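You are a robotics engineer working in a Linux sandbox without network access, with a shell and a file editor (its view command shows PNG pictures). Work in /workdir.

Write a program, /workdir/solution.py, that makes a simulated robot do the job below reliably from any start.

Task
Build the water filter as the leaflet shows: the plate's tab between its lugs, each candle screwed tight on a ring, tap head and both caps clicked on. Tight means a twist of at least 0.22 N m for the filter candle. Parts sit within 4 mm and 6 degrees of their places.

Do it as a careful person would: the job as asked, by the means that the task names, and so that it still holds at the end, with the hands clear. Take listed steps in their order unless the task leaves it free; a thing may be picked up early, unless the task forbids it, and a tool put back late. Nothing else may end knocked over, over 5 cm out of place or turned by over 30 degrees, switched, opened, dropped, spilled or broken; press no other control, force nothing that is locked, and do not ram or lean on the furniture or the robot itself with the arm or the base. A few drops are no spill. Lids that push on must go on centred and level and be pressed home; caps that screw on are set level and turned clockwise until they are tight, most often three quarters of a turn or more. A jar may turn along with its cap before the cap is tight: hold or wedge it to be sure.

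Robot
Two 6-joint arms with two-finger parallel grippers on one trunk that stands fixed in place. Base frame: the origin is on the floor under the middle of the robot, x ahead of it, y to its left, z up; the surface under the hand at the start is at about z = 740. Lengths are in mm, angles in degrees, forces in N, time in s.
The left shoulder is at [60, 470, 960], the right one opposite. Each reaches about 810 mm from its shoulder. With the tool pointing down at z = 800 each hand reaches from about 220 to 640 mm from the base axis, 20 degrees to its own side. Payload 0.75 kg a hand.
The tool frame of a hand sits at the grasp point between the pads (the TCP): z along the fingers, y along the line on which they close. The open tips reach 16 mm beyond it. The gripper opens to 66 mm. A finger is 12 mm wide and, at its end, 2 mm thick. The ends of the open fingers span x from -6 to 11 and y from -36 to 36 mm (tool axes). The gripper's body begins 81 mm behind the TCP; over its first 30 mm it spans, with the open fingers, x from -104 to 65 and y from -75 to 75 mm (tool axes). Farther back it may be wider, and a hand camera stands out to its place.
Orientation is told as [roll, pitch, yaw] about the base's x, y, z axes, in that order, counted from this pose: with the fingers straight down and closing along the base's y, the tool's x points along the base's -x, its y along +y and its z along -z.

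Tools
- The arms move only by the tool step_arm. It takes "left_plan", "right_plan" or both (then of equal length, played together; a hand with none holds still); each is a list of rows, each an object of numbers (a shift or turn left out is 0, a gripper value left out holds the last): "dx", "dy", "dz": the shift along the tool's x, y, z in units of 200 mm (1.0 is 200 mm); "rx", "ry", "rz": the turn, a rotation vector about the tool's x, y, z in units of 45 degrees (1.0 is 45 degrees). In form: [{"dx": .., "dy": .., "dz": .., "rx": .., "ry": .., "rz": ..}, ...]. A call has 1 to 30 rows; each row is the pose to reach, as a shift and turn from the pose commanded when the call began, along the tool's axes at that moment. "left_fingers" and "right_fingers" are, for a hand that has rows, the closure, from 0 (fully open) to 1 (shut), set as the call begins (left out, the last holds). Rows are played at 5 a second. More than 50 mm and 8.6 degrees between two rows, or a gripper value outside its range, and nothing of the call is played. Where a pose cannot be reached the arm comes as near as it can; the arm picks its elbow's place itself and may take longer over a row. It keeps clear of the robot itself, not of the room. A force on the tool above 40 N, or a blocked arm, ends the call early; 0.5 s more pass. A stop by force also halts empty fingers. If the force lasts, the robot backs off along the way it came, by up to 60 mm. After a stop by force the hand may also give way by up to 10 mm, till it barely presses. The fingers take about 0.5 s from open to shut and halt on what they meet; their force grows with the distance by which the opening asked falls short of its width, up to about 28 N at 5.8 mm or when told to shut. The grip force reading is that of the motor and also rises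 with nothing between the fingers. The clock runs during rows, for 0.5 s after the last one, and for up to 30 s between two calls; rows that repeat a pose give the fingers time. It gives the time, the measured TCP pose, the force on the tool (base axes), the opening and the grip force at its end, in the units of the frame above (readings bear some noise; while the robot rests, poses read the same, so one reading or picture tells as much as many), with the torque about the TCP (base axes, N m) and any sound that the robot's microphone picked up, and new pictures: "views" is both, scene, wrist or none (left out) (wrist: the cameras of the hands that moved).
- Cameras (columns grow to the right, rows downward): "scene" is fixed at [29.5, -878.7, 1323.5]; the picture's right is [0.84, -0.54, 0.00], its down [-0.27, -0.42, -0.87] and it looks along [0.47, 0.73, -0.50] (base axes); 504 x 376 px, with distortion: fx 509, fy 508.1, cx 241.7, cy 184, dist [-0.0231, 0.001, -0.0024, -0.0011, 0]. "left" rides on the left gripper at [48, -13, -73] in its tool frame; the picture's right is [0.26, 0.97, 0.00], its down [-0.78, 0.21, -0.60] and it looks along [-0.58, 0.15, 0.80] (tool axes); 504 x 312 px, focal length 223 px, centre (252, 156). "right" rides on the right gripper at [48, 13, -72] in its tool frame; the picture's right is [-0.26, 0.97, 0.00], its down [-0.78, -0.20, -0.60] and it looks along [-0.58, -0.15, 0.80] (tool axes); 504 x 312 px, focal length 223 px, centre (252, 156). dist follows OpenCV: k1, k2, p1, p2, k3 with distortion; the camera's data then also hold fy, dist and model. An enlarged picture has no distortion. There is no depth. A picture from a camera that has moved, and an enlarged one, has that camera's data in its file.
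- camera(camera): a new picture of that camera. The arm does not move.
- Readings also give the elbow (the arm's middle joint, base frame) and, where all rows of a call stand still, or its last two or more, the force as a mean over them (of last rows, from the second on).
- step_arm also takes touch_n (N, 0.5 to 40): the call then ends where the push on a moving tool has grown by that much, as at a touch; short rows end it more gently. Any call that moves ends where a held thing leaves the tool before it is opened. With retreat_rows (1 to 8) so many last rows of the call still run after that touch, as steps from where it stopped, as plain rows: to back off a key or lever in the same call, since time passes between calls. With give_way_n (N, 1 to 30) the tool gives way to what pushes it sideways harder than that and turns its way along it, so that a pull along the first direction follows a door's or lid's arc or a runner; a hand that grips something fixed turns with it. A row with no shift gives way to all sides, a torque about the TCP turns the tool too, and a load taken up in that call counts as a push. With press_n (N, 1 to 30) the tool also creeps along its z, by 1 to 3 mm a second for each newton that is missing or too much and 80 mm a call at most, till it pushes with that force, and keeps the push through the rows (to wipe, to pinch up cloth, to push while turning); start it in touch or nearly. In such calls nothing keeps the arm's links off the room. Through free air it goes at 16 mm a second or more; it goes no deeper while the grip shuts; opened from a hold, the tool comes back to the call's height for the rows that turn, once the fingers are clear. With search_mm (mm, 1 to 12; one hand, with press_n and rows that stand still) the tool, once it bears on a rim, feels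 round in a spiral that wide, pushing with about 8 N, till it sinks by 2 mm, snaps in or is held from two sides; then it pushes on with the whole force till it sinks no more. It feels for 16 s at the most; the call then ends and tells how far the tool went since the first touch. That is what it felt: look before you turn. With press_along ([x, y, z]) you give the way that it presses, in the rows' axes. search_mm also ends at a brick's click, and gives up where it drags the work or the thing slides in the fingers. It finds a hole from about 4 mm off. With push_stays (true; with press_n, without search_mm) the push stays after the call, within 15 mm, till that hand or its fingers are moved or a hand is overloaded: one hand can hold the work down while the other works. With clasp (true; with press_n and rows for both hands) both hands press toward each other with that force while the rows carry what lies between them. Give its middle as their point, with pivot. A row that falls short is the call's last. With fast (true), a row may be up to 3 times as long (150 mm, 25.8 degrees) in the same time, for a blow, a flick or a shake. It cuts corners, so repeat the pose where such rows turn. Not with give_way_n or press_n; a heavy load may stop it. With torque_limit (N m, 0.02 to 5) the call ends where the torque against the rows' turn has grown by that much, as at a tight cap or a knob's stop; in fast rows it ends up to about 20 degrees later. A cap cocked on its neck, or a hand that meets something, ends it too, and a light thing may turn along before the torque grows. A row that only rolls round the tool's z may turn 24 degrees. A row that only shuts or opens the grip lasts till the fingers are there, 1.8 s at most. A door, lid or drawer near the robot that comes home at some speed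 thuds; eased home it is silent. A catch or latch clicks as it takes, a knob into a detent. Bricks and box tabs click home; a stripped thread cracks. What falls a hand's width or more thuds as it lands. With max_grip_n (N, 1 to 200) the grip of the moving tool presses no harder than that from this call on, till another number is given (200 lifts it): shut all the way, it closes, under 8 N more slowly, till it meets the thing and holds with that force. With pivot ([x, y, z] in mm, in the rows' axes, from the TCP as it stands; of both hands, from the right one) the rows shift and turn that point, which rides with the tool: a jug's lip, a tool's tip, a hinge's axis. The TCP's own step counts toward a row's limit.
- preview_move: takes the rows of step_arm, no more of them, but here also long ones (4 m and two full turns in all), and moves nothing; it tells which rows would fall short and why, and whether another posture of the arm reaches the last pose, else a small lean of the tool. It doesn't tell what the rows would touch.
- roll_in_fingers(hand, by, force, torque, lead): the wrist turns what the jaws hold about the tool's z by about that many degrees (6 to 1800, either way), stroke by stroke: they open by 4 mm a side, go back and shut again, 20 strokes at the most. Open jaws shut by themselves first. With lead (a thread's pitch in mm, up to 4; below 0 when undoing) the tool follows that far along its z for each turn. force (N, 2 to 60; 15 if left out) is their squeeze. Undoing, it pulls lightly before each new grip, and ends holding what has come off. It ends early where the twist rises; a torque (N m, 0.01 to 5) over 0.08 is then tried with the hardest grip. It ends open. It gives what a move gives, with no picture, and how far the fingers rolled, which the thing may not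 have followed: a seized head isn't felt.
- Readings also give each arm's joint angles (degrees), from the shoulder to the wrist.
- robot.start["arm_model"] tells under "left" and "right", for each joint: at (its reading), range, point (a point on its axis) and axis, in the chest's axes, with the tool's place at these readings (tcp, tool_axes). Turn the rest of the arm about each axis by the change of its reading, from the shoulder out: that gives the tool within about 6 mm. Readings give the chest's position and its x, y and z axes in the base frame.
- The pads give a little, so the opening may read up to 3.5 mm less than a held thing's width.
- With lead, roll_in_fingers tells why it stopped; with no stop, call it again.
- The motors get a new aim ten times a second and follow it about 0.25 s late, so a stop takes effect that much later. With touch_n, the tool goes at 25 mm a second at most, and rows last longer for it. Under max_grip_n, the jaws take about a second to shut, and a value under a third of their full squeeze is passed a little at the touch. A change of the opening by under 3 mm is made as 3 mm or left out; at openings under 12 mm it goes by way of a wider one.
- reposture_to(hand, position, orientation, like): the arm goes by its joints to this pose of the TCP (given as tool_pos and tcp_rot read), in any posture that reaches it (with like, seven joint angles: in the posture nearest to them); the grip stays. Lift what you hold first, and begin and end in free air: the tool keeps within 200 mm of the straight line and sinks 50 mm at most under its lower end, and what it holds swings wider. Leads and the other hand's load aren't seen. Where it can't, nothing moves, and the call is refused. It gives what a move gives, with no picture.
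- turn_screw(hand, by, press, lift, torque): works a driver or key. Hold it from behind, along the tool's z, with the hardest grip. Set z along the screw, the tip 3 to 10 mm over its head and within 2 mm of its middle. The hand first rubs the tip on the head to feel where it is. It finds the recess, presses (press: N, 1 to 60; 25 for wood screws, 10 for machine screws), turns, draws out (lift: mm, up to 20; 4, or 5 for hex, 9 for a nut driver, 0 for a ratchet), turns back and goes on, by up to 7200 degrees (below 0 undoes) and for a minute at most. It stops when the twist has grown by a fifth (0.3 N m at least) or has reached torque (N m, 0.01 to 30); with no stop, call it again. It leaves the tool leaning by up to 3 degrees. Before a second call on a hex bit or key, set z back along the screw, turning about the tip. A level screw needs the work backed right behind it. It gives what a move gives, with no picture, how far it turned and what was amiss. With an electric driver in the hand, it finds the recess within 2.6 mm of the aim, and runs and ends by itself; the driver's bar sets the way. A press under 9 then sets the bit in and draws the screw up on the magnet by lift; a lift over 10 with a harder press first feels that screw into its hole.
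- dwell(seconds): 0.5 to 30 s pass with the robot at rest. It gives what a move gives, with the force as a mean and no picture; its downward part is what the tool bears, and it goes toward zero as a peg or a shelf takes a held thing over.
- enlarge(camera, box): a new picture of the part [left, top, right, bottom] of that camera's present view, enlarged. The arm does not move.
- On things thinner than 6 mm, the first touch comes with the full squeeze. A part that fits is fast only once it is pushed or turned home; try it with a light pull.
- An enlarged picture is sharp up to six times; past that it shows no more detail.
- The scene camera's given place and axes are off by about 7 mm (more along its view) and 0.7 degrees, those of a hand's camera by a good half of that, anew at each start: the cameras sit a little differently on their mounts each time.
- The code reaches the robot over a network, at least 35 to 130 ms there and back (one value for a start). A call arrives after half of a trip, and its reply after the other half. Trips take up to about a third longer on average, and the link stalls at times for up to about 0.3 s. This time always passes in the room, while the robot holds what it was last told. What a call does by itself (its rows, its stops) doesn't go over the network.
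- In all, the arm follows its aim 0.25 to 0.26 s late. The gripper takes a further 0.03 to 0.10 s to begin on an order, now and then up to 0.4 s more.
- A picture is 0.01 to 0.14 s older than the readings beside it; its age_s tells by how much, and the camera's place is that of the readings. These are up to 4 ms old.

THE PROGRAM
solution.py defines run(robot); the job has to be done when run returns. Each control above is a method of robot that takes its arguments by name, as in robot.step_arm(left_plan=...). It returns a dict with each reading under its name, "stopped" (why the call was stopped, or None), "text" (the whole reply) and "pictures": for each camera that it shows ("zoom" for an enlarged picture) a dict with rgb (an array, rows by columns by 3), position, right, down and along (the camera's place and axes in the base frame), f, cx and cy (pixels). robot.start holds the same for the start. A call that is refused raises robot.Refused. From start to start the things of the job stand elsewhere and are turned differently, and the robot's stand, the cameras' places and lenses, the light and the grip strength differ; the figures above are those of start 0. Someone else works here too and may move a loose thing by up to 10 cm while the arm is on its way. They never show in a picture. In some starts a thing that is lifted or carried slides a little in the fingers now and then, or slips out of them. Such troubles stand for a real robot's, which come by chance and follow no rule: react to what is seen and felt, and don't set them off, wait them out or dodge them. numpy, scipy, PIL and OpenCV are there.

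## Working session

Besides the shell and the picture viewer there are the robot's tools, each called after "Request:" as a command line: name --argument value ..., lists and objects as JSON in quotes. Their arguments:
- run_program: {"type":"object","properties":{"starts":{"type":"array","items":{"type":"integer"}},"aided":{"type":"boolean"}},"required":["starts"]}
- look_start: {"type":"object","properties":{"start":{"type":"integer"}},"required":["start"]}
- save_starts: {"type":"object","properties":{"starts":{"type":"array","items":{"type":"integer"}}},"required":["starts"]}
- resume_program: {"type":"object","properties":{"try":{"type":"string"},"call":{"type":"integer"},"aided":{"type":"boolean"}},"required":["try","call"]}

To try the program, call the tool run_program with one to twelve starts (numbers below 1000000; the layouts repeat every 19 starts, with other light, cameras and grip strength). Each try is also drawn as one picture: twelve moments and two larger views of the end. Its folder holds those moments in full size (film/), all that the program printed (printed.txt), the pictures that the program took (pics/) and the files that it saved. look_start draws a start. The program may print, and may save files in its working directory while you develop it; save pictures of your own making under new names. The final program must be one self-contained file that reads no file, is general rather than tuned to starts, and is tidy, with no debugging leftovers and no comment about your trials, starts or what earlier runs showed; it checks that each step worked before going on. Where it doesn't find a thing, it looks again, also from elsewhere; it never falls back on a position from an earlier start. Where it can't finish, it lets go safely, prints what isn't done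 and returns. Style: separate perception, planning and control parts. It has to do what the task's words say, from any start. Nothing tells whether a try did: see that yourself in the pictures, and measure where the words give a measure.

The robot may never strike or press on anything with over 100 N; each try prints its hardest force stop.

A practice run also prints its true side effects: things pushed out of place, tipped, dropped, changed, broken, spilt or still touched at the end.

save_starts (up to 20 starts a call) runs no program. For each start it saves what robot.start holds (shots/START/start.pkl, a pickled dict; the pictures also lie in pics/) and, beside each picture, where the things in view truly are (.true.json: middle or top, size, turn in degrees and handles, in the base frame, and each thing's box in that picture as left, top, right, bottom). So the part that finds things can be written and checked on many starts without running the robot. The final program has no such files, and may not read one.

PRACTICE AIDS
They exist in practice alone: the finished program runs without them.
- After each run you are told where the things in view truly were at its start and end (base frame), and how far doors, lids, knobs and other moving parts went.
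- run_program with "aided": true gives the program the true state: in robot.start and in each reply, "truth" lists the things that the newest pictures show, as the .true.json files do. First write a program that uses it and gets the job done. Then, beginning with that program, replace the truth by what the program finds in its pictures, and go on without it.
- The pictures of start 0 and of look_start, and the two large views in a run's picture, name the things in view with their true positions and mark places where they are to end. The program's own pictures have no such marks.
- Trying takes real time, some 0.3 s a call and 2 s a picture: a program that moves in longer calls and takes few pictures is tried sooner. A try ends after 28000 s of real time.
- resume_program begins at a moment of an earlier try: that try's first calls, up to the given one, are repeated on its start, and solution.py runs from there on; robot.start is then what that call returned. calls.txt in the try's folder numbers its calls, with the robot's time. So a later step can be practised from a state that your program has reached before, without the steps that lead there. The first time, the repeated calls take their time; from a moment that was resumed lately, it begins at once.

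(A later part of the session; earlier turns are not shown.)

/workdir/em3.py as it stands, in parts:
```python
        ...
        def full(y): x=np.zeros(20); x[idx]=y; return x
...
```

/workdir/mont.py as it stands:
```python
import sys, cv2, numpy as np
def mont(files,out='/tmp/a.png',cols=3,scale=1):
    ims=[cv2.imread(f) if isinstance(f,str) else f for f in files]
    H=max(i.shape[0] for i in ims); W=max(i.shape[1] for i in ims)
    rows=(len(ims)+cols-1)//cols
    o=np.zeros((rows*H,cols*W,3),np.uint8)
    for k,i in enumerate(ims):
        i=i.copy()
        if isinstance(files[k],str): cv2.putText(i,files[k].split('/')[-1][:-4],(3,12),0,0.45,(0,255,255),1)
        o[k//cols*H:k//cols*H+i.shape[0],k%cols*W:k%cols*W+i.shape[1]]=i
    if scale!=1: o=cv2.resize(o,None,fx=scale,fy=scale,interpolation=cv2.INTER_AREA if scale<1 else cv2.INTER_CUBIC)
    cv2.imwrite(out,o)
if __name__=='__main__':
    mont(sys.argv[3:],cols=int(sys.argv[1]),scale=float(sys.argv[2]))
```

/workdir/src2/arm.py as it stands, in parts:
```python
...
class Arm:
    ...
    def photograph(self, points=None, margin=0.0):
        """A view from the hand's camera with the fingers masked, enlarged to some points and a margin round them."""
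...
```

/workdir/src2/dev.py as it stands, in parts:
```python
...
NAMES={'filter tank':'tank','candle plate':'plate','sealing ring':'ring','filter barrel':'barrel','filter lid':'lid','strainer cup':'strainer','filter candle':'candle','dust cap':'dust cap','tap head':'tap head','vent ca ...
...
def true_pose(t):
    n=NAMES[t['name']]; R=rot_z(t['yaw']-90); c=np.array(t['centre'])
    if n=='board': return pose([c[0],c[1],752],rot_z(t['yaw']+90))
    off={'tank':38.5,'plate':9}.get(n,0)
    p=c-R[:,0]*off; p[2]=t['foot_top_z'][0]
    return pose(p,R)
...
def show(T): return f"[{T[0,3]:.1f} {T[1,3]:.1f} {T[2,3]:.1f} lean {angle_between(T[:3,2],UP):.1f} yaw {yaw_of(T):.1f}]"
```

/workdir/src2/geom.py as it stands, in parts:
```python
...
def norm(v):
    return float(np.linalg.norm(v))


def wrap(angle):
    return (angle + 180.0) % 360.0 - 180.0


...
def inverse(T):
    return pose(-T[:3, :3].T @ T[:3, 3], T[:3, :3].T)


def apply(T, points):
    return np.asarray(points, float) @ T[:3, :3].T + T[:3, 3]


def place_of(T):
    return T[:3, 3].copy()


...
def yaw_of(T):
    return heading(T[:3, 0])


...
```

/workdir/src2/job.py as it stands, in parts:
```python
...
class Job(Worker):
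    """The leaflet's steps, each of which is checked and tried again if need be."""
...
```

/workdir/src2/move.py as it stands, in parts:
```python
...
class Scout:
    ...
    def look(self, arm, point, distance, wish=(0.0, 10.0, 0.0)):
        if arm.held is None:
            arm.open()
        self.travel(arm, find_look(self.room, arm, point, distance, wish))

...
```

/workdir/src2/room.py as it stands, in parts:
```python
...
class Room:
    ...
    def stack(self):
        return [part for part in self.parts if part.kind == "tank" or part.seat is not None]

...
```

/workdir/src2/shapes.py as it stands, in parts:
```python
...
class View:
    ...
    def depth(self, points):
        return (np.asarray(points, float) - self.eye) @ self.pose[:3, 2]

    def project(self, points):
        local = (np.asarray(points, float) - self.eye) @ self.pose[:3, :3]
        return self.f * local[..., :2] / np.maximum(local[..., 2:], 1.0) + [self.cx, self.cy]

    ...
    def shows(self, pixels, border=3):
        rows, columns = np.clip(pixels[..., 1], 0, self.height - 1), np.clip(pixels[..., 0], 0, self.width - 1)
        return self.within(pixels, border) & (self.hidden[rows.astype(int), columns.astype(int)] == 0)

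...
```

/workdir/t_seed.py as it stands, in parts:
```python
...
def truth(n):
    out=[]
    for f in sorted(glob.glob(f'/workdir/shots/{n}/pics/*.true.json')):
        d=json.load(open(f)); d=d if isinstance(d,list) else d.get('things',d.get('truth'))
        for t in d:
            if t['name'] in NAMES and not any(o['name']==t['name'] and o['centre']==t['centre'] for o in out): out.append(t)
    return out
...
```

```bash
cd /workdir/src2; cat work.py; cat dev.py; cat ../solution.py
```

```text
from move import *

# =============================================================================
# Control: taking, carrying and fitting parts
# =============================================================================

GRIP = {"ring": 6.0}
TANK_WEIGHT = 8.4
PITCH, THREAD, STROKE = 2.0, 1080.0, 240.0
TIGHT = 0.34  # N m above the twist of a candle that runs free, which leaves a margin over the 0.22 that are asked for

# Shifts and turns of a part, one after the other, when it lands on the rim of its seat.
PECKS = ([np.zeros(6)] * 2 + [np.r_[bearing(a) * 1.5, 0.0, 0.0, 1.5 * (-1) ** k] for k, a in enumerate((0, 180, 120, 300, 240, 60))]
         + [np.r_[bearing(a) * 3.0, 0.0, 0.0, 0.0] for a in (0, 180, 90, 270, 45, 225, 135, 315)])


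def aligned(arm, goal, any_turn):
    """The tool pose near the present one that has the held part at the goal pose."""
    held = (arm.tool @ arm.in_hand)[:3, :3]
    R = rot_between(held[:, 2], axis_of(goal)) @ held if any_turn else goal[:3, :3]
    return pose(place_of(goal), R) @ inverse(arm.in_hand)


def height_over(arm, T, axis):
    return float((place_of(arm.tool) - place_of(T)) @ axis)


class Worker(Scout):
    """The two arms at work. The right one builds; the left one brings what the right cannot reach."""

    # ----- taking

    def confirm(self, arm, part, slack, steady):
        """Measures a part that is about to be taken; a plan that was made for it holds only if it has kept still."""
        before = part.pose
        if not self.watcher.measure(arm, part, slack):
            part.lost = True
            raise Setback(f"the {part.kind} is not where it was")
        change = difference(part.pose @ part.stay.middle, before @ part.stay.middle)
        if norm(change[:3]) > steady or angle_between(axis_of(part.pose), axis_of(before)) > steady:
            raise Setback(f"the {part.kind} has moved")

    def review(self, part):
        """Looks from above whether a part and its tall neighbours are still where they were."""
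        arm = self.arm_for(part.centre)
        self.look(arm, part.centre, max(240.0, 2.4 * part.shape.size))
        part.renew()
        self.confirm(arm, part, 20.0, 30.0)
        for neighbour in self.watcher.missing_neighbours(arm, part.centre):
            neighbour.lost = True
        self.find_lost()

    def approach(self, arm, part, grasp):
        """Goes to just before a grasp, measuring the part on the way."""
        tool = part.pose @ grasp.pose
        for distance in (np.clip(2.0 * part.shape.size - 30.0, 50.0, 130.0), min(part.shape.size + 30.0, 75.0), 50.0):
            q = posture(arm, shifted(tool, -axis_of(tool) * max(distance, 50.0)))
            if q is not None and free_gap(self.room, arm, q, FULL_OPENING) > 6.0:
                break
        arm.open()
        self.travel(arm, q)
        self.confirm(arm, part, 20.0, 12.0)
        tool = part.pose @ grasp.pose
        near = shifted(tool, -axis_of(tool) * 50.0)
        arm.glide(near)
        arm.settle(near, 1.5, 2)
        if distance > 60.0:
            self.confirm(arm, part, 10.0, 6.0)

    def take_hold(self, arm, part, grasp):
        self.approach(arm, part, grasp)
        tool = part.pose @ grasp.pose
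        arm.open(grasp.opening)
        arm.glide(tool, step=8.0)
        arm.settle(tool, 0.8, 2)
        arm.shut(GRIP.get(part.kind, 200))
        arm.take(part, grasp)
        self.check_grip(arm)
        if arm.opening > grasp.width + 1.5:
            self.let_go(arm, part.pose, LOOSE)
            raise Setback(f"the {part.kind} is askew between the fingers")

    def check_grip(self, arm):
        """Makes sure that the part is between the fingers; if it is not, it counts as lost."""
        part, width = arm.held, arm.grasp.width
        if not max(0.7 * width - 3.0, arm.empty_opening + 0.4) < arm.opening < width + 8.0:
            arm.release()
            part.lost = True
            raise Setback(f"the {part.kind} is not between the fingers")

    def pick(self, arm, part, grasp):
        self.take_hold(arm, part, grasp)
        lifted = shifted(arm.tool, UP * 45.0)
        arm.glide(lifted, step=8.0)
        self.check_grip(arm)
        arm.trim += np.clip(arm.line(lifted)[-1] - arm.joints, -1.5, 1.5)
        self.watcher.measure_in_hand(arm)

    # ----- carrying and leaving

    def hold_over(self, arm, goal):
        """Carries the held part to high above its goal."""
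        way = way_as_held(self.room, arm, goal)
        if way is None:
            raise Setback(f"the {arm.held.kind} cannot be brought to its place as it is held")
        self.travel(arm, arm.linkage.inverse(shifted(way[1], UP * goal.rise)))
        self.check_grip(arm)
        return self.watcher.measure_in_hand(arm)

    def lower(self, arm, T, axis, beyond=7.0):
        """Goes down the axis, past pose T if need be, till the tool is held up; returns its height over T then."""
        aim = height = height_over(arm, T, axis)
        free = max(arm.force @ axis, 0.0)
        while height - aim < (2.5 if arm.force @ axis > free + 9.0 else 5.0) and height > -beyond:
            aim -= 2.5
            arm.glide(shifted(T, axis * aim))
            height = height_over(arm, T, axis)
        return height

    def let_go(self, arm, expected, spread):
        """Opens the fingers with no push on the part, and draws them back."""
        arm.held.expect(expected, spread)
        arm.release()
        arm.glide(shifted(arm.tool, -axis_of(arm.tool) * 50.0), step=10.0)

    def set_down(self, arm, goal):
        self.hold_over(arm, goal)
        tool = aligned(arm, goal.pose, goal.any_turn)
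        arm.glide(shifted(tool, UP * 8.0), step=8.0)
        arm.settle(shifted(tool, UP * 6.0), 1.5, 1)
        self.lower(arm, tool, UP)
        rest = slid(tool @ arm.in_hand, arm.tool @ arm.in_hand)
        self.let_go(arm, rest, STANDING if angle_between(axis_of(rest), UP) < 1.0 else LOOSE)

    def put_away(self, arm):
        """Sets the held part down on any free place to which it can be brought as it is held."""
        part = arm.held
        for lean in (0.0, *OTHER_RESTS.get(part.kind, ())):
            for goal in resting_goals(self.room, arm, self.right, part, lean, 10):
                if way_as_held(self.room, arm, goal) is not None:
                    return self.set_down(arm, goal)
        return self.let_down(arm)

    def let_down(self, arm):
        """Lowers the held part straight down till it rests on something, and leaves it there."""
        part = arm.held
        with contextlib.suppress(Setback):
            self.lower(arm, shifted(arm.tool, UP * (TABLE_TOP - lowest(arm, arm.joints))), UP)
        self.let_go(arm, arm.tool @ arm.in_hand, LOOSE)
        part.lost = True

    # ----- moving the tank

    def heave(self, arm, path):
        """Follows a path with the tank, and goes on after a stop that only its weight has caused."""
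        for _ in range(4):
            try:
                return arm.follow(path)
            except Setback:
                self.check_grip(arm)
                arm.fix_aim()
                nearest = int(np.argmin([np.abs(q - arm.joints).max() for q in path]))
                path = path[min(nearest + 1, len(path) - 1):]
        raise Setback("the tank is stuck")

    def haul(self, arm, tank, grasp, dragged, legs, goal):
        self.take_hold(arm, tank, grasp)
        self.heave(arm, arm.line(dragged @ grasp.pose, 8.0))
        arm.weight = TANK_WEIGHT
        for leg in legs:
            leg = np.array(leg)
            if np.ptp(leg[:, 1]) < 0.01 and abs(leg[0, 1] - arm.joints[1]) < 2.0:
                leg[:, 1] = arm.joints[1]
            self.heave(arm, list(leg))
        self.heave(arm, arm.line(shifted(goal @ grasp.pose, UP * 10.0), 5.0))
        arm.weight = 0.0
        self.heave(arm, arm.line(goal @ grasp.pose, 4.0))
        self.let_go(arm, goal, SEATED)

    # ----- fitting

    def lose_filter(self):
        for part in self.room.stack():
            part.lost = True
        raise Setback("the filter has moved")

    def measure_filter(self, arm, datum, steady):
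        """Measures one part of the filter and has the others follow it."""
        before, stay = datum.pose, datum.stay
        found = self.watcher.measure(arm, datum, 12.0, steady)
        if datum.stay is not stay:
            self.room.move_stack(before, datum.pose, [datum])
        return found

    def insert(self, arm, seat):
        """Lets the held part down into its seat, feeling round for it if it lands on the rim."""
        any_turn, datum = seat.kind not in KEYED, self.room.datum()
        self.hold_over(arm, seat_goal(self.room, seat))
        if self.watcher.share_seen(arm, datum, arm.tool) > 0.2 and not self.measure_filter(arm, datum, 2.0):
            self.lose_filter()
        goal = self.room.seat_pose(seat)
        axis = axis_of(goal)
        arm.glide(shifted(aligned(arm, goal, any_turn), axis * seat.rise))
        for peck in PECKS:
            arm.glide(shifted(aligned(arm, goal, any_turn), axis * (seat.entry + 12.0)), step=10.0)
            self.check_grip(arm)
            self.watcher.measure_in_hand(arm)
            home = aligned(arm, nudged(goal, peck, place_of(goal)), any_turn)
            arm.settle(shifted(home, axis * (seat.entry + 8.0)), 0.5)
            arm.glide(shifted(home, axis * (seat.entry + 4.0)))
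            arm.settle(shifted(home, axis * (seat.entry + 3.0)), 0.7, 2)
            height = self.lower(arm, home, axis)
            if height <= -7.0:
                arm.glide(shifted(home, axis * seat.rise), step=10.0)
                self.lose_filter()
            if seat.clicks and height < seat.entry - 1.5:
                self.press(arm, axis)
            if arm.clicked or height_over(arm, home, axis) < seat.catch + 3.5:
                return home
        raise Setback(f"the {seat.kind} does not go into its place")

    def press(self, arm, axis):
        """Pushes harder and harder along the axis till a click is heard."""
        start, correction = arm.tool, np.zeros(6)
        for force in np.arange(9.0, 45.0, 3.0):
            if arm.clicked or arm.force @ axis > 33.0:
                break
            drift = difference(start, arm.tool)
            depth = drift[:3] @ axis
            correction += 0.5 * np.r_[drift[:3] - depth * axis, drift[3:]]
            arm.glide(shifted(nudged(start, correction, place_of(start)), -axis * (depth + 1.0)), push=-axis * force)
        return arm.clicked

    def regrip(self, arm, T):
        """Opens the fingers round the held part, winds the wrist back and takes hold again at about pose T."""
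        arm.open(arm.grasp.width + 10.0)
        arm.fix_aim()
        q = arm.line(T)[-1]
        q[5] = -arm.linkage.mirror * STROKE / 2
        arm.follow(joint_line(arm.joints, q))
        arm.settle(arm.linkage.forward(q), 0.8, 2)
        arm.shut()
        self.check_grip(arm)

    def tighten(self, arm, axis, free):
        """Turns on in small steps; tells whether the twist has grown to that of a tight candle."""
        twists = []
        for _ in range(16):
            arm.roll(0.8 if twists and twists[-1] > 0.12 else 1.5)
            twists.append(arm.moment @ axis - free)
            if len(twists) > 1 and min(twists[-2:]) > TIGHT - 0.08 and twists[-1] > TIGHT:
                return True
        return min(twists[-4:]) > TIGHT - 0.07

    def screw(self, arm, home, axis, left):
        """Screws the held candle down to its home pose, by about so many degrees, till it is tight."""
        foot = place_of(home @ arm.in_hand)
        centred = pose(foot + axis * ((place_of(home) - foot) @ axis), rot_between(axis_of(home), -axis) @ home[:3, :3])
        running = [0.08]
        while left > -THREAD:
            if arm.linkage.mirror * arm.joints[5] > STROKE / 2 - 45.0:
                self.regrip(arm, shifted(centred, axis * max(left, 0.0) / 360.0 * PITCH))
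            start, ending = arm.joints[5], left < 60.0
            if arm.aim_known:
                arm.follow([arm.joints], push=-axis * (12.0 if ending else 7.0))
            room_to_turn = STROKE / 2 + 30.0 - arm.linkage.mirror * start
            stopped = arm.roll(min(room_to_turn, 58.0 if ending else left - 30.0), 2.0 if ending else 8.3, torque_limit=0.22)
            left -= max(abs(arm.joints[5] - start), 20.0)
            free = float(np.median(running))
            if not stopped and arm.moment @ axis < free + 0.17:
                running.append(arm.moment @ axis)
            elif self.tighten(arm, axis, free):
                arm.open(arm.grasp.width + 10.0)
                return
        raise Setback("the candle does not get tight")

    def inspect(self, arm, part):
        """Measures a part on the filter from two sides, and the filter with it; tells whether the part is there."""
        room, datum = self.room, self.room.datum()
        datum.renew()
        seen = 0
        for wish in TWO_SIDES:
            self.look(arm, part.centre, max(140.0, 2.0 * part.shape.size), wish)
            seen += self.watcher.measure(arm, part, 8.0, 8.0)
            if not part.shape.clear and self.watcher.share_seen(arm, datum, arm.tool) > 0.2:
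                before = datum.pose
                self.watcher.measure(arm, datum, 8.0, 8.0)
                room.move_stack(before, datum.pose, [datum])
        return seen > 0
import sys; sys.path[:0]=['/workdir','/workdir/src2']
import pickle, time, json
from parts import *
from mont import mont
np.set_printoptions(precision=1,suppress=True,linewidth=200)
NAMES={'filter tank':'tank','candle plate':'plate','sealing ring':'ring','filter barrel':'barrel','filter lid':'lid','strainer cup':'strainer','filter candle':'candle','dust cap':'dust cap','tap head':'tap head','vent cap':'vent cap','black work board':'board'}
HEIGHT={'tank':193,'plate':57,'ring':5,'barrel':135,'lid':29,'strainer':42,'candle':103,'dust cap':16,'tap head':28,'vent cap':18,'board':28}
def true_pose(t):
    n=NAMES[t['name']]; R=rot_z(t['yaw']-90); c=np.array(t['centre'])
    if n=='board': return pose([c[0],c[1],752],rot_z(t['yaw']+90))
    off={'tank':38.5,'plate':9}.get(n,0)
    p=c-R[:,0]*off; p[2]=t['foot_top_z'][0]
    return pose(p,R)
def draw(view,items,scale=1):
    im=cv2.resize(view.rgb[...,::-1].copy(),None,fx=scale,fy=scale,interpolation=cv2.INTER_CUBIC if scale>=1 else cv2.INTER_AREA)
    h=cv2.resize(view.hidden,None,fx=scale,fy=scale,interpolation=cv2.INTER_NEAREST)
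    cv2.drawContours(im,cv2.findContours(h,cv2.RETR_LIST,cv2.CHAIN_APPROX_NONE)[0],-1,(255,0,255),1)
    for shape,T in items:
        e=Edges(shape,T,view)
        if len(e.points)<3: continue
        px,n,off,st=e.responses(T,3); w=(st*np.exp(-.5*(off/.9)**2)).max(1)
        for p,ww in zip(px*scale,w):
            cv2.circle(im,(int((p[0]-.5)*16),int((p[1]-.5)*16)),14,(0,255,0) if ww>.4 else (0,0,255),-1,cv2.LINE_AA,4)
    return im
def show(T): return f"[{T[0,3]:.1f} {T[1,3]:.1f} {T[2,3]:.1f} lean {angle_between(T[:3,2],UP):.1f} yaw {yaw_of(T):.1f}]"
import sys; sys.path[:0]=['/workdir/src2','/workdir']
import devlog
def run(robot): devlog.runner(robot,None,99)
```

```bash
cd /workdir; cat rect.py | head -40; ls runs | tail -22; ls runs/034*/ | head -40; python3 - <<'E'
import sys; sys.path[:0]=['/workdir/src2','/workdir']
from t_seed import *
for n in range(19):
    T=[true_pose(t) for t in truth(n) if t['name']=='black work board'][0]
    s=f'{n:2d} board {T[0,3]:.0f} {T[1,3]:.0f} {yaw_of(T):.1f} '
    for t in truth(n):
        k=NAMES[t['name']]
        if k in('tank','barrel','candle','plate','vent cap'):
            p=apply(inverse(T),place_of(true_pose(t)) if t['tilt']<40 else t['centre']); s+=f"{k[:2]}({p[0]:.0f},{p[1]:.0f}{'L' if t['tilt']>40 else ''}{','+str(round(wrap(yaw_of(true_pose(t))-yaw_of(T)))) if k in KEYED else ''}) "
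    print(s)
E
```

```text
import pickle, numpy as np, cv2
from lib0 import proj
from mont import mont
def rect(pic,P,w,z0,z1,s):
    u=P-pic['position']; u[2]=0; u/=np.linalg.norm(u); v=np.array([u[1],-u[0],0])
    a=np.arange(-w,w,1/s); z=np.arange(z1,z0,-1/s)
    A,Z=np.meshgrid(a,z); Q=P[None,None]*[1,1,0]+A[...,None]*v+Z[...,None]*np.array([0,0,1])
    uv=proj(pic,Q.reshape(-1,3)).reshape(*A.shape,2).astype(np.float32)-0.5
    im=cv2.remap(pic['rgb'][...,::-1].copy(),uv[...,0],uv[...,1],cv2.INTER_CUBIC)
    im=(255*(im/255.)**.7).astype(np.uint8)
    st=5 if s>4 else 10
    for x in range(-int(w/st)*st,int(w),st):
        X=int((x+w)*s); cv2.line(im,(X,0),(X,6),(0,255,255)); 
        if x%(2*st)==0: cv2.putText(im,str(x),(X-8,17),0,.35,(0,255,255))
        for zz in range(int(z0/st+1)*st,int(z1),st): im[int((z1-zz)*s),X]=(0,255,255)
    for zz in range(int(z0/st+1)*st,int(z1),st):
        Y=int((z1-zz)*s); cv2.putText(im,str(zz),(0,Y+3),0,.35,(0,255,255))
    return im
if __name__=='__main__':
    D,T=pickle.load(open('runs/006_start5/data.pkl','rb')); D={d['name']:d for d in D}
    C=lambda n,i=0: np.array([t for t in T if t['name']==n][i]['centre'])
    o=[rect(D['s_strainercup']['pic'],C('strainer cup'),45,735,815,6.),rect(D['s_dustcap']['pic'],C('dust cap'),45,725,805,6.),rect(D['s_taphead']['pic'],C('tap head'),34,735,795,8.),
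       rect(D['s_sealingring']['pic'],C('sealing ring'),34,735,795,8.),rect(D['s_filtercandle']['pic'],C('filter candle',2),68,745,865,4.),rect(D['s_tap']['pic'],C('filter tank')+[-75,0,0],68,835,955,4.)]
    mont(o)
    o=[rect(D['s_candleplate']['pic'],C('candle plate')+[9,0,0],125,715,835,4.),rect(D['s_filterlid']['pic'],C('filter lid'),125,710,830,4.)]
    mont(o,'/tmp/b.png',1)
026_start14
026_start5
027_start13
028_start13
029_start13
030_start13
031_start13
032_start13
033_start0
033_start7
034_start0
034_start2
034_start6
035_start0
036_start0
036_start13
037_start10
037_start14
037_start15
037_start2
037_start6
037_start7
runs/034_start0/:
calls.txt
film
film.png
log.txt
m001tank.png
m002tank.png
m003tank.png
m004tank.png
m005tank.png
m006tank.png
m007tank.png
m008tank.png
m009tank.png
m010tank.png
m011tank.png
m012tank.png
pics
printed.txt
solution.py
survey.pkl

runs/034_start2/:
calls.txt
film
film.png
log.txt
m001tank.png
m002tank.png
m003tank.png
m004tank.png
m005tank.png
m006tank.png
m007tank.png
m008tank.png
m009tank.png
m010tank.png
m011tank.png
m012tank.png
pics
 0 board 451 -95 2.0 ta(71,-0,-180) pl(79,206,-180) ba(113,-208) ca(126,-349L) ca(42,-348L) ca(-63,-336L) ve(-105,-147) 
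 1 board 483 -38 1.0 ta(70,-1,-180) pl(81,205,-180) ba(80,-215) ca(41,-352L) ca(-65,-363L) ve(-125,-150) 
 2 board 554 95 1.0 ta(70,0,-180) pl(79,206,-180) ba(120,-214) ca(138,-385L) ca(27,-370) ca(-67,-371) ve(-98,-161) 
 3 board 437 67 -2.0 ta(70,0,-180) pl(79,206,-180) ba(142,-240) ca(122,-369) ca(27,-370) ca(-52,-391L) ve(-125,-150) 
 4 board 536 -44 1.0 ta(70,-1,-180) pl(82,205,-180) ba(66,-204) ca(118,-371) ca(28,-349L) ca(-72,-370) ve(-126,-149) 
 5 board 490 -23 0.0 ta(70,0,-180) pl(79,205,-180) ba(81,-215) ca(122,-370) ca(27,-370) ca(-68,-371) ve(-124,-151) 
 6 board 450 58 -3.0 ta(22,4,0) pl(79,206,-180) ba(81,-214) ca(122,-369) ca(34,-360L) ca(-68,-370) ve(-95,-136) 
 7 board 555 33 2.0 ta(71,1,-180) pl(79,206,-180) ba(82,-214) ca(125,-343L) ca(27,-369) ca(-68,-370) ve(-103,-151) 
 8 board 443 -18 0.0 ta(70,0,-180) pl(80,205,-180) ba(105,-212) ca(133,-365L) ca(26,-370) ca(-69,-370) ve(-125,-150) 
 9 board 450 31 3.0 ta(71,0,-180) pl(81,206,-180) ba(139,-205) ca(101,-384L) ca(25,-370) ca(-70,-370) ve(-125,-150) 
10 board 563 90 0.0 ta(70,0,-180) pl(79,205,-180) ba(93,-225) ca(121,-370) ca(33,-386L) ca(-69,-370) ve(-125,-151) 
11 board 456 11 2.0 ta(70,-0,-180) pl(81,205,-180) ba(105,-210) ca(117,-371) ca(29,-357L) ca(-73,-370) ve(-126,-150) 
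12 board 504 -11 2.0 ta(71,-0,-180) pl(82,205,-180) ba(62,-240) ca(117,-370) ca(20,-387L) ca(-58,-369L) ve(-112,-132) 
13 board 436 -68 -1.0 ta(70,1,-180) pl(80,205,-180) ba(98,-191) ca(120,-370) ca(25,-370) ca(-70,-370) ve(-144,-156) 
14 board 432 -23 1.0 ta(70,-1,-180) pl(82,204,-180) ba(71,-236) ca(118,-371) ca(23,-370) ca(-72,-370) ve(-111,-161) 
15 board 491 97 3.0 ta(70,-1,-180) pl(81,205,-180) ba(129,-237) ca(117,-372) ca(22,-371) ca(-73,-370) ve(-126,-150) 
16 board 506 84 -2.0 ta(70,0,-180) pl(80,205,-180) ba(80,-215) ca(120,-370) ca(10,-349L) ca(-70,-371) ve(-113,-133) 
17 board 444 37 2.0 ta(70,-0,-180) pl(78,206,-180) ba(133,-210) ca(122,-368) ca(23,-389L) ca(-68,-370) ve(-124,-151) 
18 board 499 54 -3.0 ta(71,-0,-180) pl(79,205,-180) ba(81,-215) ca(141,-369L) ca(50,-353L) ca(-69,-370) ve(-124,-151) 
```

View /workdir/start0/pics/000_scene.png

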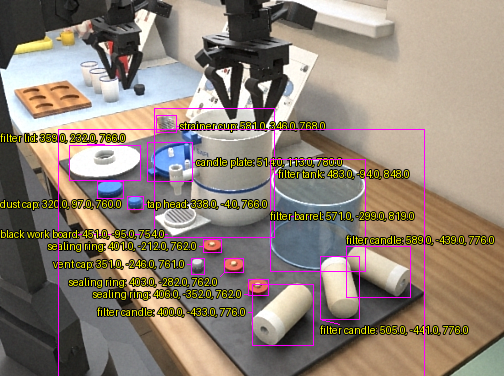

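```bash
cd /workdir; cat > src2/exp3.py <<'E'
from job import *
from dev import *
def run(robot):
    job=Job(robot); arm=job.right; views=[]
    B=[true_pose(t) for t in robot.start['truth'] if t['name']=='black work board'][0]
    for x,y in ((400,-450),(420,-700),(300,-900),(520,-880)):
        job.look(arm,vec(x,y,740),430.,(0,0,0)); views.append(arm.photograph())
    X,Y=np.meshgrid(np.arange(500,-400,-1.5),np.arange(-200,-1300,-1.5),indexing='ij')
    P=apply(B,np.stack([X,Y,0*X-12],-1)); out=np.zeros(X.shape+(3,),np.uint8); best=np.full(X.shape,1e9)
    for v in views:
        px=v.project(P); ok=v.shows(px)&(v.depth(P)>30); d=np.linalg.norm(P-v.eye,axis=2); ok&=d<best
        im=cv2.remap(v.rgb[...,::-1].copy(),px[...,0].astype('f'),px[...,1].astype('f'),1); out[ok]=im[ok]; best[ok]=d[ok]
    for y in range(-200,-1300,-100): cv2.putText(out,str(y),(int((-200-y)/1.5),12),0,.35,(0,255,255)); out[::6,int((-200-y)/1.5)]=255
    for x in range(400,-400,-100): cv2.putText(out,str(x),(0,int((500-x)/1.5)),0,.35,(0,255,255)); out[int((500-x)/1.5),::6]=255
    cv2.imwrite('map.png',out); print(show(B))
E
cat > solution.py <<'E'
import sys; sys.path[:0]=['/workdir/src2','/workdir']
from exp3 import run
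E
```

```text
(no output)
```

Request:
run_program --starts '[2,13,29]' --aided true

```text
start 2: the program ran to its end; ended at 17 s after 11 calls; force stops 0; side effects: none; picture: runs/038_start2/film.png
truly, at the start (base frame, mm): filter tank middle [585.0, 96.0, 848.0], turned -89.0 degrees; candle plate middle [620.0, 302.0, 780.0], turned -89.0 degrees; sealing ring middle [502.0, -21.0, 762.0], turned -89.0 degrees; sealing ring middle [503.0, -91.0, 762.0], turned -89.0 degrees; sealing ring middle [505.0, -161.0, 762.0], turned -89.0 degrees; filter barrel middle [678.0, -117.0, 819.0], turned 40.0 degrees; filter lid middle [475.0, 521.0, 765.0], turned 71.0 degrees; strainer cup middle [659.0, 490.0, 773.0], turned -22.0 degrees; filter candle middle [699.0, -288.0, 776.0], turned -162.0 degrees; filter candle middle [587.0, -274.0, 803.0], turned -89.0 degrees; filter candle middle [493.0, -277.0, 803.0], turned -89.0 degrees; dust cap middle [435.0, 277.0, 760.0], turned -89.0 degrees; tap head middle [442.0, 187.0, 766.0], turned -89.0 degrees; vent cap middle [459.0, -68.0, 761.0], turned 30.0 degrees; black work board middle [554.0, 95.0, 754.0], turned -89.0 degrees
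truly, at the end (base frame, mm): filter tank middle [585.0, 96.0, 848.0], turned -89.0 degrees; candle plate middle [620.0, 302.0, 780.0], turned -89.0 degrees; sealing ring middle [502.0, -21.0, 762.0], turned -89.0 degrees; sealing ring middle [503.0, -91.0, 762.0], turned -89.0 degrees; sealing ring middle [505.0, -161.0, 762.0], turned -89.0 degrees; filter barrel middle [678.0, -117.0, 819.0], turned 40.0 degrees; filter lid middle [475.0, 521.0, 765.0], turned 71.0 degrees; strainer cup middle [659.0, 490.0, 773.0], turned -22.0 degrees; filter candle middle [699.0, -288.0, 776.0], turned -162.0 degrees; filter candle middle [587.0, -274.0, 803.0], turned -89.0 degrees; filter candle middle [493.0, -277.0, 803.0], turned -89.0 degrees; dust cap middle [435.0, 277.0, 760.0], turned -89.0 degrees; tap head middle [442.0, 187.0, 766.0], turned -89.0 degrees; vent cap middle [459.0, -68.0, 761.0], turned 30.0 degrees
[554.0 95.0 752.0 lean 0.0 yaw 1.0]

start 13: the program ran to its end; ended at 17 s after 11 calls; force stops 0; side effects: none; picture: runs/038_start13/film.png
truly, at the start (base frame, mm): filter tank middle [468.0, -68.0, 848.0], turned -91.0 degrees; candle plate middle [511.0, 136.0, 780.0], turned -91.0 degrees; sealing ring middle [379.0, -182.0, 762.0], turned -91.0 degrees; sealing ring middle [378.0, -252.0, 762.0], turned -91.0 degrees; sealing ring middle [377.0, -322.0, 762.0], turned -91.0 degrees; filter barrel middle [531.0, -261.0, 819.0], turned -87.0 degrees; filter lid middle [362.0, 264.0, 766.0], turned -91.0 degrees; strainer cup middle [499.0, 323.0, 773.0], turned -55.0 degrees; filter candle middle [550.0, -440.0, 803.0], turned -91.0 degrees; filter candle middle [455.0, -438.0, 803.0], turned -91.0 degrees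; filter candle middle [360.0, -437.0, 803.0], turned -91.0 degrees; dust cap middle [325.0, 119.0, 760.0], turned -91.0 degrees; tap head middle [328.0, 29.0, 766.0], turned -91.0 degrees; vent cap middle [289.0, -221.0, 761.0], turned 57.0 degrees; black work board middle [436.0, -68.0, 754.0], turned -91.0 degrees
truly, at the end (base frame, mm): filter tank middle [468.0, -68.0, 848.0], turned -91.0 degrees; candle plate middle [511.0, 136.0, 780.0], turned -91.0 degrees; sealing ring middle [379.0, -182.0, 762.0], turned -91.0 degrees; sealing ring middle [378.0, -252.0, 762.0], turned -91.0 degrees; filter barrel middle [531.0, -261.0, 819.0], turned -87.0 degrees; filter lid middle [362.0, 264.0, 766.0], turned -91.0 degrees; strainer cup middle [499.0, 323.0, 773.0], turned -55.0 degrees; filter candle middle [360.0, -437.0, 803.0], turned -91.0 degrees; dust cap middle [325.0, 119.0, 760.0], turned -91.0 degrees; tap head middle [328.0, 29.0, 766.0], turned -91.0 degrees; vent cap middle [289.0, -221.0, 761.0], turned 57.0 degrees
[436.0 -68.0 752.0 lean 0.0 yaw -1.0]

start 29: the program ran to its end; ended at 16 s after 11 calls; force stops 0; side effects: none; picture: runs/038_start29/film.png
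truly, at the start (base frame, mm): filter tank middle [594.0, 90.0, 848.0], turned -90.0 degrees; candle plate middle [633.0, 295.0, 780.0], turned -90.0 degrees; sealing ring middle [508.0, -25.0, 762.0], turned -90.0 degrees; sealing ring middle [508.0, -95.0, 762.0], turned -90.0 degrees; sealing ring middle [509.0, -165.0, 762.0], turned -90.0 degrees; filter barrel middle [656.0, -135.0, 819.0], turned 158.0 degrees; filter lid middle [465.0, 507.0, 766.0], turned 163.0 degrees; strainer cup middle [685.0, 507.0, 773.0], turned 39.0 degrees; filter candle middle [684.0, -280.0, 803.0], turned -90.0 degrees; filter candle middle [596.0, -296.0, 776.0], turned 76.0 degrees; filter candle middle [494.0, -280.0, 803.0], turned -90.0 degrees; dust cap middle [447.0, 274.0, 760.0], turned -90.0 degrees; tap head middle [452.0, 184.0, 766.0], turned -90.0 degrees; vent cap middle [438.0, -61.0, 761.0], turned -90.0 degrees; black work board middle [563.0, 90.0, 754.0], turned -90.0 degrees
truly, at the end (base frame, mm): filter tank middle [594.0, 90.0, 848.0], turned -90.0 degrees; candle plate middle [633.0, 295.0, 780.0], turned -90.0 degrees; sealing ring middle [508.0, -25.0, 762.0], turned -90.0 degrees; sealing ring middle [508.0, -95.0, 762.0], turned -90.0 degrees; sealing ring middle [509.0, -165.0, 762.0], turned -90.0 degrees; filter barrel middle [656.0, -135.0, 819.0], turned 158.0 degrees; filter lid middle [465.0, 507.0, 766.0], turned 163.0 degrees; strainer cup middle [685.0, 507.0, 773.0], turned 39.0 degrees; filter candle middle [684.0, -280.0, 803.0], turned -90.0 degrees; filter candle middle [596.0, -296.0, 776.0], turned 76.0 degrees; filter candle middle [494.0, -280.0, 803.0], turned -90.0 degrees; dust cap middle [447.0, 274.0, 760.0], turned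 -90.0 degrees; tap head middle [452.0, 184.0, 766.0], turned -90.0 degrees; vent cap middle [438.0, -61.0, 761.0], turned -90.0 degrees
[563.0 90.0 752.0 lean 0.0 yaw 0.0]
```

```bash
cd /workdir; python3 mont.py 3 0.8 runs/038_start2/map.png runs/038_start13/map.png runs/038_start29/map.png
```

```text
(no output)
```

View /tmp/a.png

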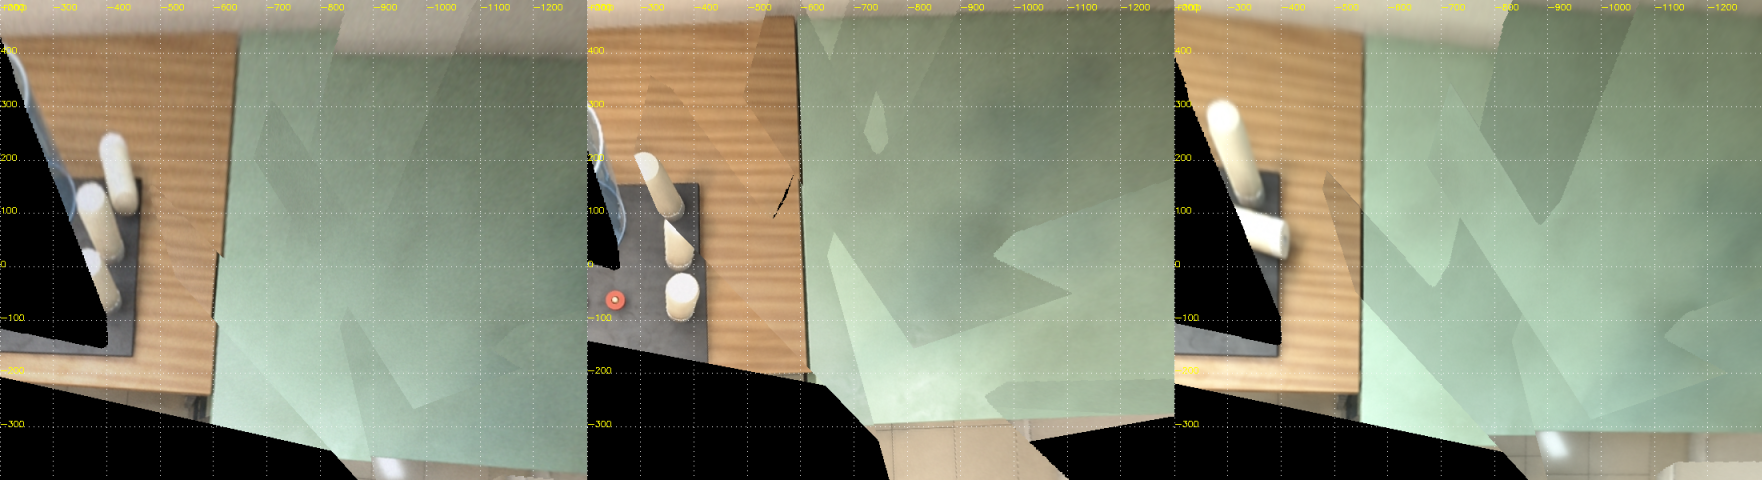

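```bash
cd /workdir; grep -v '^  m[0-9]\|^     roll\|^    g z\|tab_score' runs/037_start2/log.txt | sed "s/['\"]//g" | cut -c1-150 | awk '/== step 2 /,/== step 5 /' | head -70; grep -n "candle" runs/037_start2/log.txt | grep -v '  m[0-9]' | head -30 | cut -c1-150
```

```text
== step 2 finding the parts call 40 t 4.0
 < identify (tank, True, 1, [624.3 102.2 752.0 lean 0.0 yaw -176.0], [624.1 101.3 752.1 lean 0.0 yaw -178.3]) 1s
 < identify (plate, True, 1, [632.3 310.2 752.0 lean 0.0 yaw -176.0], [630.2 305.1 751.9 lean 0.1 yaw -178.4]) 0s
 < identify (lid, True, 2, [472.3 524.1 750.6 lean 8.0 yaw 90.0], [476.3 522.9 751.8 lean 8.0 yaw -0.0]) 0s
 < identify (barrel, True, 2, [680.3 -113.8 752.0 lean 0.0 yaw 0.0], [679.7 -113.1 752.1 lean 0.1 yaw 0.8]) 1s
 < identify (candle, True, 1, [498.0 -274.4 752.0 lean 0.0 yaw 0.0], [494.8 -273.6 752.2 lean 0.1 yaw -0.4]) 0s
 < identify (candle, True, 1, [589.2 -268.7 752.0 lean 0.0 yaw 0.0], [589.7 -270.9 752.2 lean 0.0 yaw -0.3]) 1s
 < identify (candle, True, 1, [764.1 -265.6 776.7 lean 90.5 yaw 16.4], [749.4 -268.1 776.3 lean 90.3 yaw 17.4]) 1s
 < identify (ring, True, 1, [505.6 -87.5 759.5 lean 0.0 yaw 0.0], [505.1 -87.7 758.8 lean 0.0 yaw 0.2]) 1s
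 < identify (ring, True, 1, [503.1 -17.5 759.5 lean 0.0 yaw 0.0], [503.4 -17.8 759.2 lean 0.0 yaw 0.1]) 1s
 < identify (ring, True, 1, [508.1 -157.5 759.5 lean 0.0 yaw 0.0], [507.1 -157.5 758.9 lean 0.0 yaw -0.1]) 1s
 < identify (dust cap, True, 1, [434.2 281.0 752.0 lean 0.0 yaw 0.0], [435.6 279.9 752.1 lean 0.0 yaw -0.1]) 1s
 < identify (tap head, True, 1, [442.8 192.2 752.0 lean 0.0 yaw 0.0], [443.0 189.7 751.6 lean 0.0 yaw 0.4]) 1s
 < identify (strainer, True, 1, [659.7 496.2 752.0 lean 0.0 yaw 0.0], [659.6 493.8 751.7 lean 0.2 yaw 0.2]) 0s
 < identify (vent cap, True, 1, [461.5 -64.1 752.0 lean 0.0 yaw 0.0], [460.1 -64.7 752.0 lean 0.1 yaw 0.1]) 1s
== step 3 placing the tank call 137 t 55.0
   tank       [0.6 4.6 0.1] lean 0.0 true 0.0 yaw err 0.7
   plate      [0.7 2.7 0.1] lean 0.1 true 0.0 yaw err 0.6
   ring       [ 1.2  3.5 -0.7] lean 0.0 true 0.0 
   ring       [ 1.9  3.7 -1.1] lean 0.0 true 0.0 
   ring       [ 1.9  3.7 -1.1] lean 0.0 true 0.0 
   barrel     [1.3 4.2 0.2] lean 0.0 true 0.0 
   lid        [ 0.6  2.8 -1.8] lean 8.1 true 8.0 
   strainer   [ 0.6  3.7 -0.3] lean 0.2 true 0.0 
   candle     [3.9 7.2 0.6] lean 90.3 true 90.0 
   candle     [2.5 3.6 0.5] lean 0.1 true 0.0 
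   candle     [1.5 3.9 0.4] lean 0.1 true 0.0 
   dust cap   [0.5 2.9 0.3] lean 0.0 true 0.0 
   tap head   [ 0.9  2.8 -0.4] lean 0.0 true 0.0 
   vent cap   [ 1.1  3.3 -0. ] lean 0.1 true 0.0 
   board [556.3 98.2 752.0 lean 0.0 yaw 1.6] [554.0 95.0 752.0 lean 0.0 yaw 1.0]
 > review (tank, [624.1 101.3 752.1 lean 0.0 yaw -178.3])
 < next_haul (left, (wall, 90, -30), [523.7 108.0 752.2 lean 0.0 yaw -178.3], [426.9 74.5 752.0 lean 0.0 yaw -150.0]) 1s
 > take_hold (left, tank, (wall, 90, -30), [623.5 101.0 752.2 lean 0.0 yaw -178.3], call, 141)
 < take_hold (open, 2.3) 0s
 > review (tank, [426.9 74.5 752.0 lean 0.0 yaw -150.0])
 < next_haul (right, (wall, 90, 52), [418.6 76.7 752.5 lean 0.1 yaw -154.1], [443.9 -535.2 740.0 lean 0.0 yaw 90.0]) 1s
 > take_hold (right, tank, (wall, 90, 52), [418.6 76.7 752.5 lean 0.1 yaw -154.1], call, 166)
While placing the tank: the tank is askew between the fingers.
 > review (tank, [419.8 76.3 752.6 lean 0.1 yaw -154.0])
 < next_haul (right, (wall, 90, 52), [409.8 74.1 753.2 lean 0.1 yaw -152.2], [443.9 -535.2 740.0 lean 0.0 yaw 90.0]) 2s
 > take_hold (right, tank, (wall, 90, 52), [409.8 74.1 753.2 lean 0.1 yaw -152.2], call, 182)
While placing the tank: the tank has moved.
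 > review (tank, [418.8 77.5 751.4 lean 0.9 yaw -152.2])
 < next_haul (right, (wall, -90, -30), [409.8 74.5 753.4 lean 0.0 yaw -148.3], [443.9 -535.2 740.0 lean 0.0 yaw 90.0]) 1s
 > take_hold (right, tank, (wall, -90, -30), [409.8 74.5 753.4 lean 0.0 yaw -148.3], call, 193)
 < take_hold (open, 3.6) 0s
 > review (tank, [443.9 -535.2 740.0 lean 0.0 yaw 90.0])
== step 4 fitting the tap head call 228 t 65.0
 > review (tap head, [443.8 189.9 751.6 lean 0.0 yaw 0.5])
 < next_transfer (left, 10.5, (top, 13.5, 10), False) 5s
 > take_hold (left, tap head, (top, 13.5, 10), [444.1 189.5 751.8 lean 0.0 yaw 0.5], call, 232)
 < take_hold (open, 27.4) 0s
 > set_down (left, [418.6 14.3 752.0 lean 0.0 yaw 0.0])
 < lower -0.6 0s
 > review (tap head, [420.8 13.7 752.0 lean 0.0 yaw -29.4])
 < next_transfer (right, 13.4, (top, 13.5, 20), True) 2s
 > take_hold (right, tap head, (top, 13.5, 20), [419.6 15.2 751.8 lean 0.0 yaw -29.4], call, 257)
 < take_hold (open, 27.4) 0s
 < lower 5.8 0s
 < press (True, [heard: snap]) 0s
 < sits_well (SEATED, tap head, True, True, [0.0 -0.1 1.0 lean 1.3 yaw 104.5]) 0s
== step 5 fitting the plate call 298 t 77.0
47: < identify ('candle', True, 1, '[498.0 -274.4 752.0 lean 0.0 yaw 0.0]', '[494.8 -273.6 752.2 lean 0.1 yaw -0.4]') 0s
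50: < identify ('candle', True, 1, '[589.2 -268.7 752.0 lean 0.0 yaw 0.0]', '[589.7 -270.9 752.2 lean 0.0 yaw -0.3]') 1s
54: < identify ('candle', True, 1, '[764.1 -265.6 776.7 lean 90.5 yaw 16.4]', '[749.4 -268.1 776.3 lean 90.3 yaw 17.4]') 1s
85:   candle     [3.9 7.2 0.6] lean 90.3 true 90.0 
86:   candle     [2.5 3.6 0.5] lean 0.1 true 0.0 
87:   candle     [1.5 3.9 0.4] lean 0.1 true 0.0 
342:== step 10 fitting the candle call 567 t 116.0
343: > review ('candle', '[495.1 -272.9 752.6 lean 0.1 yaw -0.5]')
355: < identify ('candle', False, 1, '[682.8 -319.0 776.7 lean 90.5 yaw -95.8]', '[749.7 -267.9 776.5 lean 90.3 yaw 35.7]') 1s
362: < identify ('candle', False, 1, '[690.0 -319.8 764.7 lean 90.5 yaw 100.6]', '[749.7 -267.9 776.5 lean 90.3 yaw 35.7]') 1s
369: < identify ('candle', False, 1, '[639.2 -319.0 764.7 lean 90.5 yaw 93.5]', '[749.7 -267.9 776.5 lean 90.3 yaw 35.7]') 1s
373: < identify ('candle', True, 1, '[824.6 -603.0 764.7 lean 90.5 yaw 9.4]', '[811.8 -606.2 763.3 lean 89.8 yaw -166.8]') 1s
375: > take_hold ('right', 'candle', ('top', 62.0, 0), '[494.9 -272.8 752.5 lean 0.0 yaw -0.6]', 'call', 656)
405: < sits_well ('SEATED', 'candle', True, True, '[-0.1 0.3 1.9 lean 0.0 yaw -132.7]') 0s
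406:== step 11 fitting the candle call 736 t 143.0
407: > review ('candle', '[590.2 -270.3 752.5 lean 0.1 yaw -0.4]')
411: > take_hold ('right', 'candle', ('top', 62.0, 0), '[590.0 -270.4 752.4 lean 0.0 yaw -0.4]', 'call', 739)
437: < sits_well ('SEATED', 'candle', True, True, '[-0.1 0.4 1.8 lean 0.1 yaw -147.1]') 0s
438:== step 12 fitting the candle call 813 t 147.0
439: > review ('candle', '[811.8 -606.4 762.9 lean 89.9 yaw -170.7]')
443:While fitting the candle: no arm can take the candle where it is.
444: > review ('candle', '[811.1 -606.3 763.2 lean 89.6 yaw -170.9]')
448:While fitting the candle: no arm can take the candle where it is.
449: > review ('candle', '[811.4 -606.5 763.2 lean 89.7 yaw -170.7]')
453:While fitting the candle: no arm can take the candle where it is.
454: > review ('candle', '[811.3 -606.6 763.2 lean 89.6 yaw -170.6]')
458:While fitting the candle: no arm can take the candle where it is.
459: > review ('candle', '[811.4 -606.6 763.2 lean 89.8 yaw -170.5]')
463:While fitting the candle: no arm can take the candle where it is.
464: > review ('candle', '[811.4 -606.2 762.9 lean 89.5 yaw -171.0]')
```

```bash
cd /workdir; head -c 2500 runs/037_start14/log.txt | tail -c 1200; grep -n "While" runs/037_start14/log.txt | head; grep -n -i "stopped\|force" runs/037_start14/replies.txt | grep -v "contact_force\|grasp_force" | head -12 | cut -c1-300; cat src2/harness.py
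```

```text
 2.6 -0.8] 0.1s
  m20 whole 0.07/1.00 d [ 0.6 -2.  -0.8  0.1  0.6 -0.2] 0.1s
  m21 whole 0.10/1.00 d [-1.6  4.7  0.9 -0.7  0.6 -2. ] 0.1s
  m22 whole 0.06/0.87 d [ 1.1  4.2  0.   2.5 -0.2  0.7] 0.1s
  m23 whole 0.10/1.00 d [-2.3  5.8  0.6  3.   0.7 -2.1] 0.1s
 < identify ('tank', False, 1, '[691.2 209.7 752.0 lean 0.0 yaw 80.0]', '[501.2 -24.3 752.0 lean 0.1 yaw -180.0]') 1s
  m24 whole 0.60/0.98 d [-6.1 -2.7 12.  -0.3  0.  -4. ] 0.1s
  m25 whole 0.59/1.00 d [-5.9 -2.8 12.  -0.3 -0.  -1.4] 0.1s
  m26 whole 0.31/0.89 d [-5.9 -2.9 12.  -0.3 -0.1 -2. ] 0.1s
  m27 whole 0.61/0.90 d [ 0.   0.8 -0.6  0.4 -0.2  0.1] 0.1s
 < identify ('tank', True, 1, '[507.2 -22.3 740.0 lean 0.0 yaw -176.0]', '[501.1 -24.2 751.9 lean 0.1 yaw -179.9]') 1s
  m28 plate 0.58/0.90 d [-4.5  3.1 10.6 -0.2 -0.1 -4. ] 0.1s
  m29 plate 0.60/0.88 d [-4.4  3.2 10.6 -0.3 -0.1 -4. ] 0.1s
  m30 plate 0.60/0.89 d [-4.4  3.1 10.7 -0.3 -0.1 -3.9] 0.1s
 < tab_score 0.13 0s
 < tab_score 0.04 0s
 < tab_score 0.27 0s
 < tab_score 0.27 0s
  m31 plate 0.64/0.97 d [-0.1 -0.  -0.   0.4  0.2 -0.1] 0.1s
 < tab_score 0.59 0s
 < tab_score 0.07 0s
 < tab_score 0.17 0s
 < identify ('plate', True, 1, '[515.2 177.7 740.0 lean 0.0 yaw -56.58:While finding the parts: the left arm stopped: stopped in row 4 (left hand): the force on the tool passed its limit at 40 N (the readings are from after the stop); the commanded pose is now the measured one.
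135:While finding the parts: the left arm stopped: stopped in row 3 (left hand): the force on the tool passed its limit at 40 N (the readings are from after the stop); the commanded pose is now the measured one.
170:While finding the parts: the left arm stopped: stopped in row 4 (left hand): the force on the tool passed its limit at 40 N (the readings are from after the stop); the commanded pose is now the measured one.
202:While finding the parts: the left arm stopped: stopped in row 4 (left hand): the force on the tool passed its limit at 40 N (the readings are from after the stop); the commanded pose is now the measured one.
231:While finding the parts: the left arm stopped: stopped in row 6 (left hand): the force on the tool passed its limit at 40 N (the readings are from after the stop); the commanded pose is now the measured one.
263:While finding the parts: the left arm stopped: stopped in row 4 (left hand): the force on the tool passed its limit at 40 N (the readings are from after the stop); the commanded pose is now the measured one.
308:While finding the parts: the strainer is not to be found.
336:While finding the parts: the strainer is not to be found.
6:left_mean force: [4.26, -7.92, 6.12]
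15:right_mean force: [-1.37, -1.11, -0.65]
29:left_mean force: [3.73, -7.03, 5.15]
38:right_mean force: [-1.35, -0.99, -0.78]
344:left_mean force: [6.46, -2.04, 4.63]
353:right_mean force: [13.25, 14.84, 6.53]
367:left_mean force: [4.44, -0.61, 1.84]
376:right_mean force: [12.62, 13.98, 5.76]
474:left_mean force: [10.78, -25.03, 9.59]
483:right_mean force: [5.5, 1.54, 1.25]
1291:stopped in row 4 (left hand): the force on the tool passed its limit at 40 N (the readings are from after the stop); the commanded pose is now the measured one
2919:stopped in row 3 (left hand): the force on the tool passed its limit at 40 N (the readings are from after the stop); the commanded pose is now the measured one
"""Development only: counts calls, keeps checkpoints, resumes."""
import pickle, os, io
class Counting:
    def __init__(s,robot,n=0): s._r=robot; s.start=robot.start; s.Refused=robot.Refused; s.n=n
    def __getattr__(s,k):
        f=getattr(s._r,k)
        def g(*a,**kw):
            s.n+=1; r=f(*a,**kw)
            if k not in ('camera','enlarge'):
                with open('replies.txt','a') as o: o.write(f"#{s.n} {k} { {a:(len(b) if a.endswith('plan') else b) for a,b in kw.items()} }\n"+r['text']+'\n')
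            return r
        return g
def dump(job,path):
    import parts, shapes
    names={id(v):k for k,v in parts.SHAPES.items()}
    class P(pickle.Pickler):
        def persistent_id(s,o): return 'robot' if isinstance(o,Counting) else names.get(id(o))
    with open(path,'wb') as f: P(f).dump(job)
def load(path,robot):
    import parts
    class U(pickle.Unpickler):
        def persistent_load(s,k): return robot if k=='robot' else parts.SHAPES[k]
    return U(open(path,'rb')).load()

def spy(Arm):
    old=Arm.play
    def play(self,commands,**o):
        before=self.joints.copy(); known=self.aim_known
        r=old(self,commands,**o)
        with open('moves.pkl','ab') as f: pickle.dump(dict(n=self.robot.n,side=self.side,before=before,cmd=commands[-1],prev=commands[-2] if len(commands)>1 else None,q=self.joints,F=self.force,M=self.moment,held=self.held and self.held.kind,stopped=r,known=known),f)
        return r
    Arm.play=play
```

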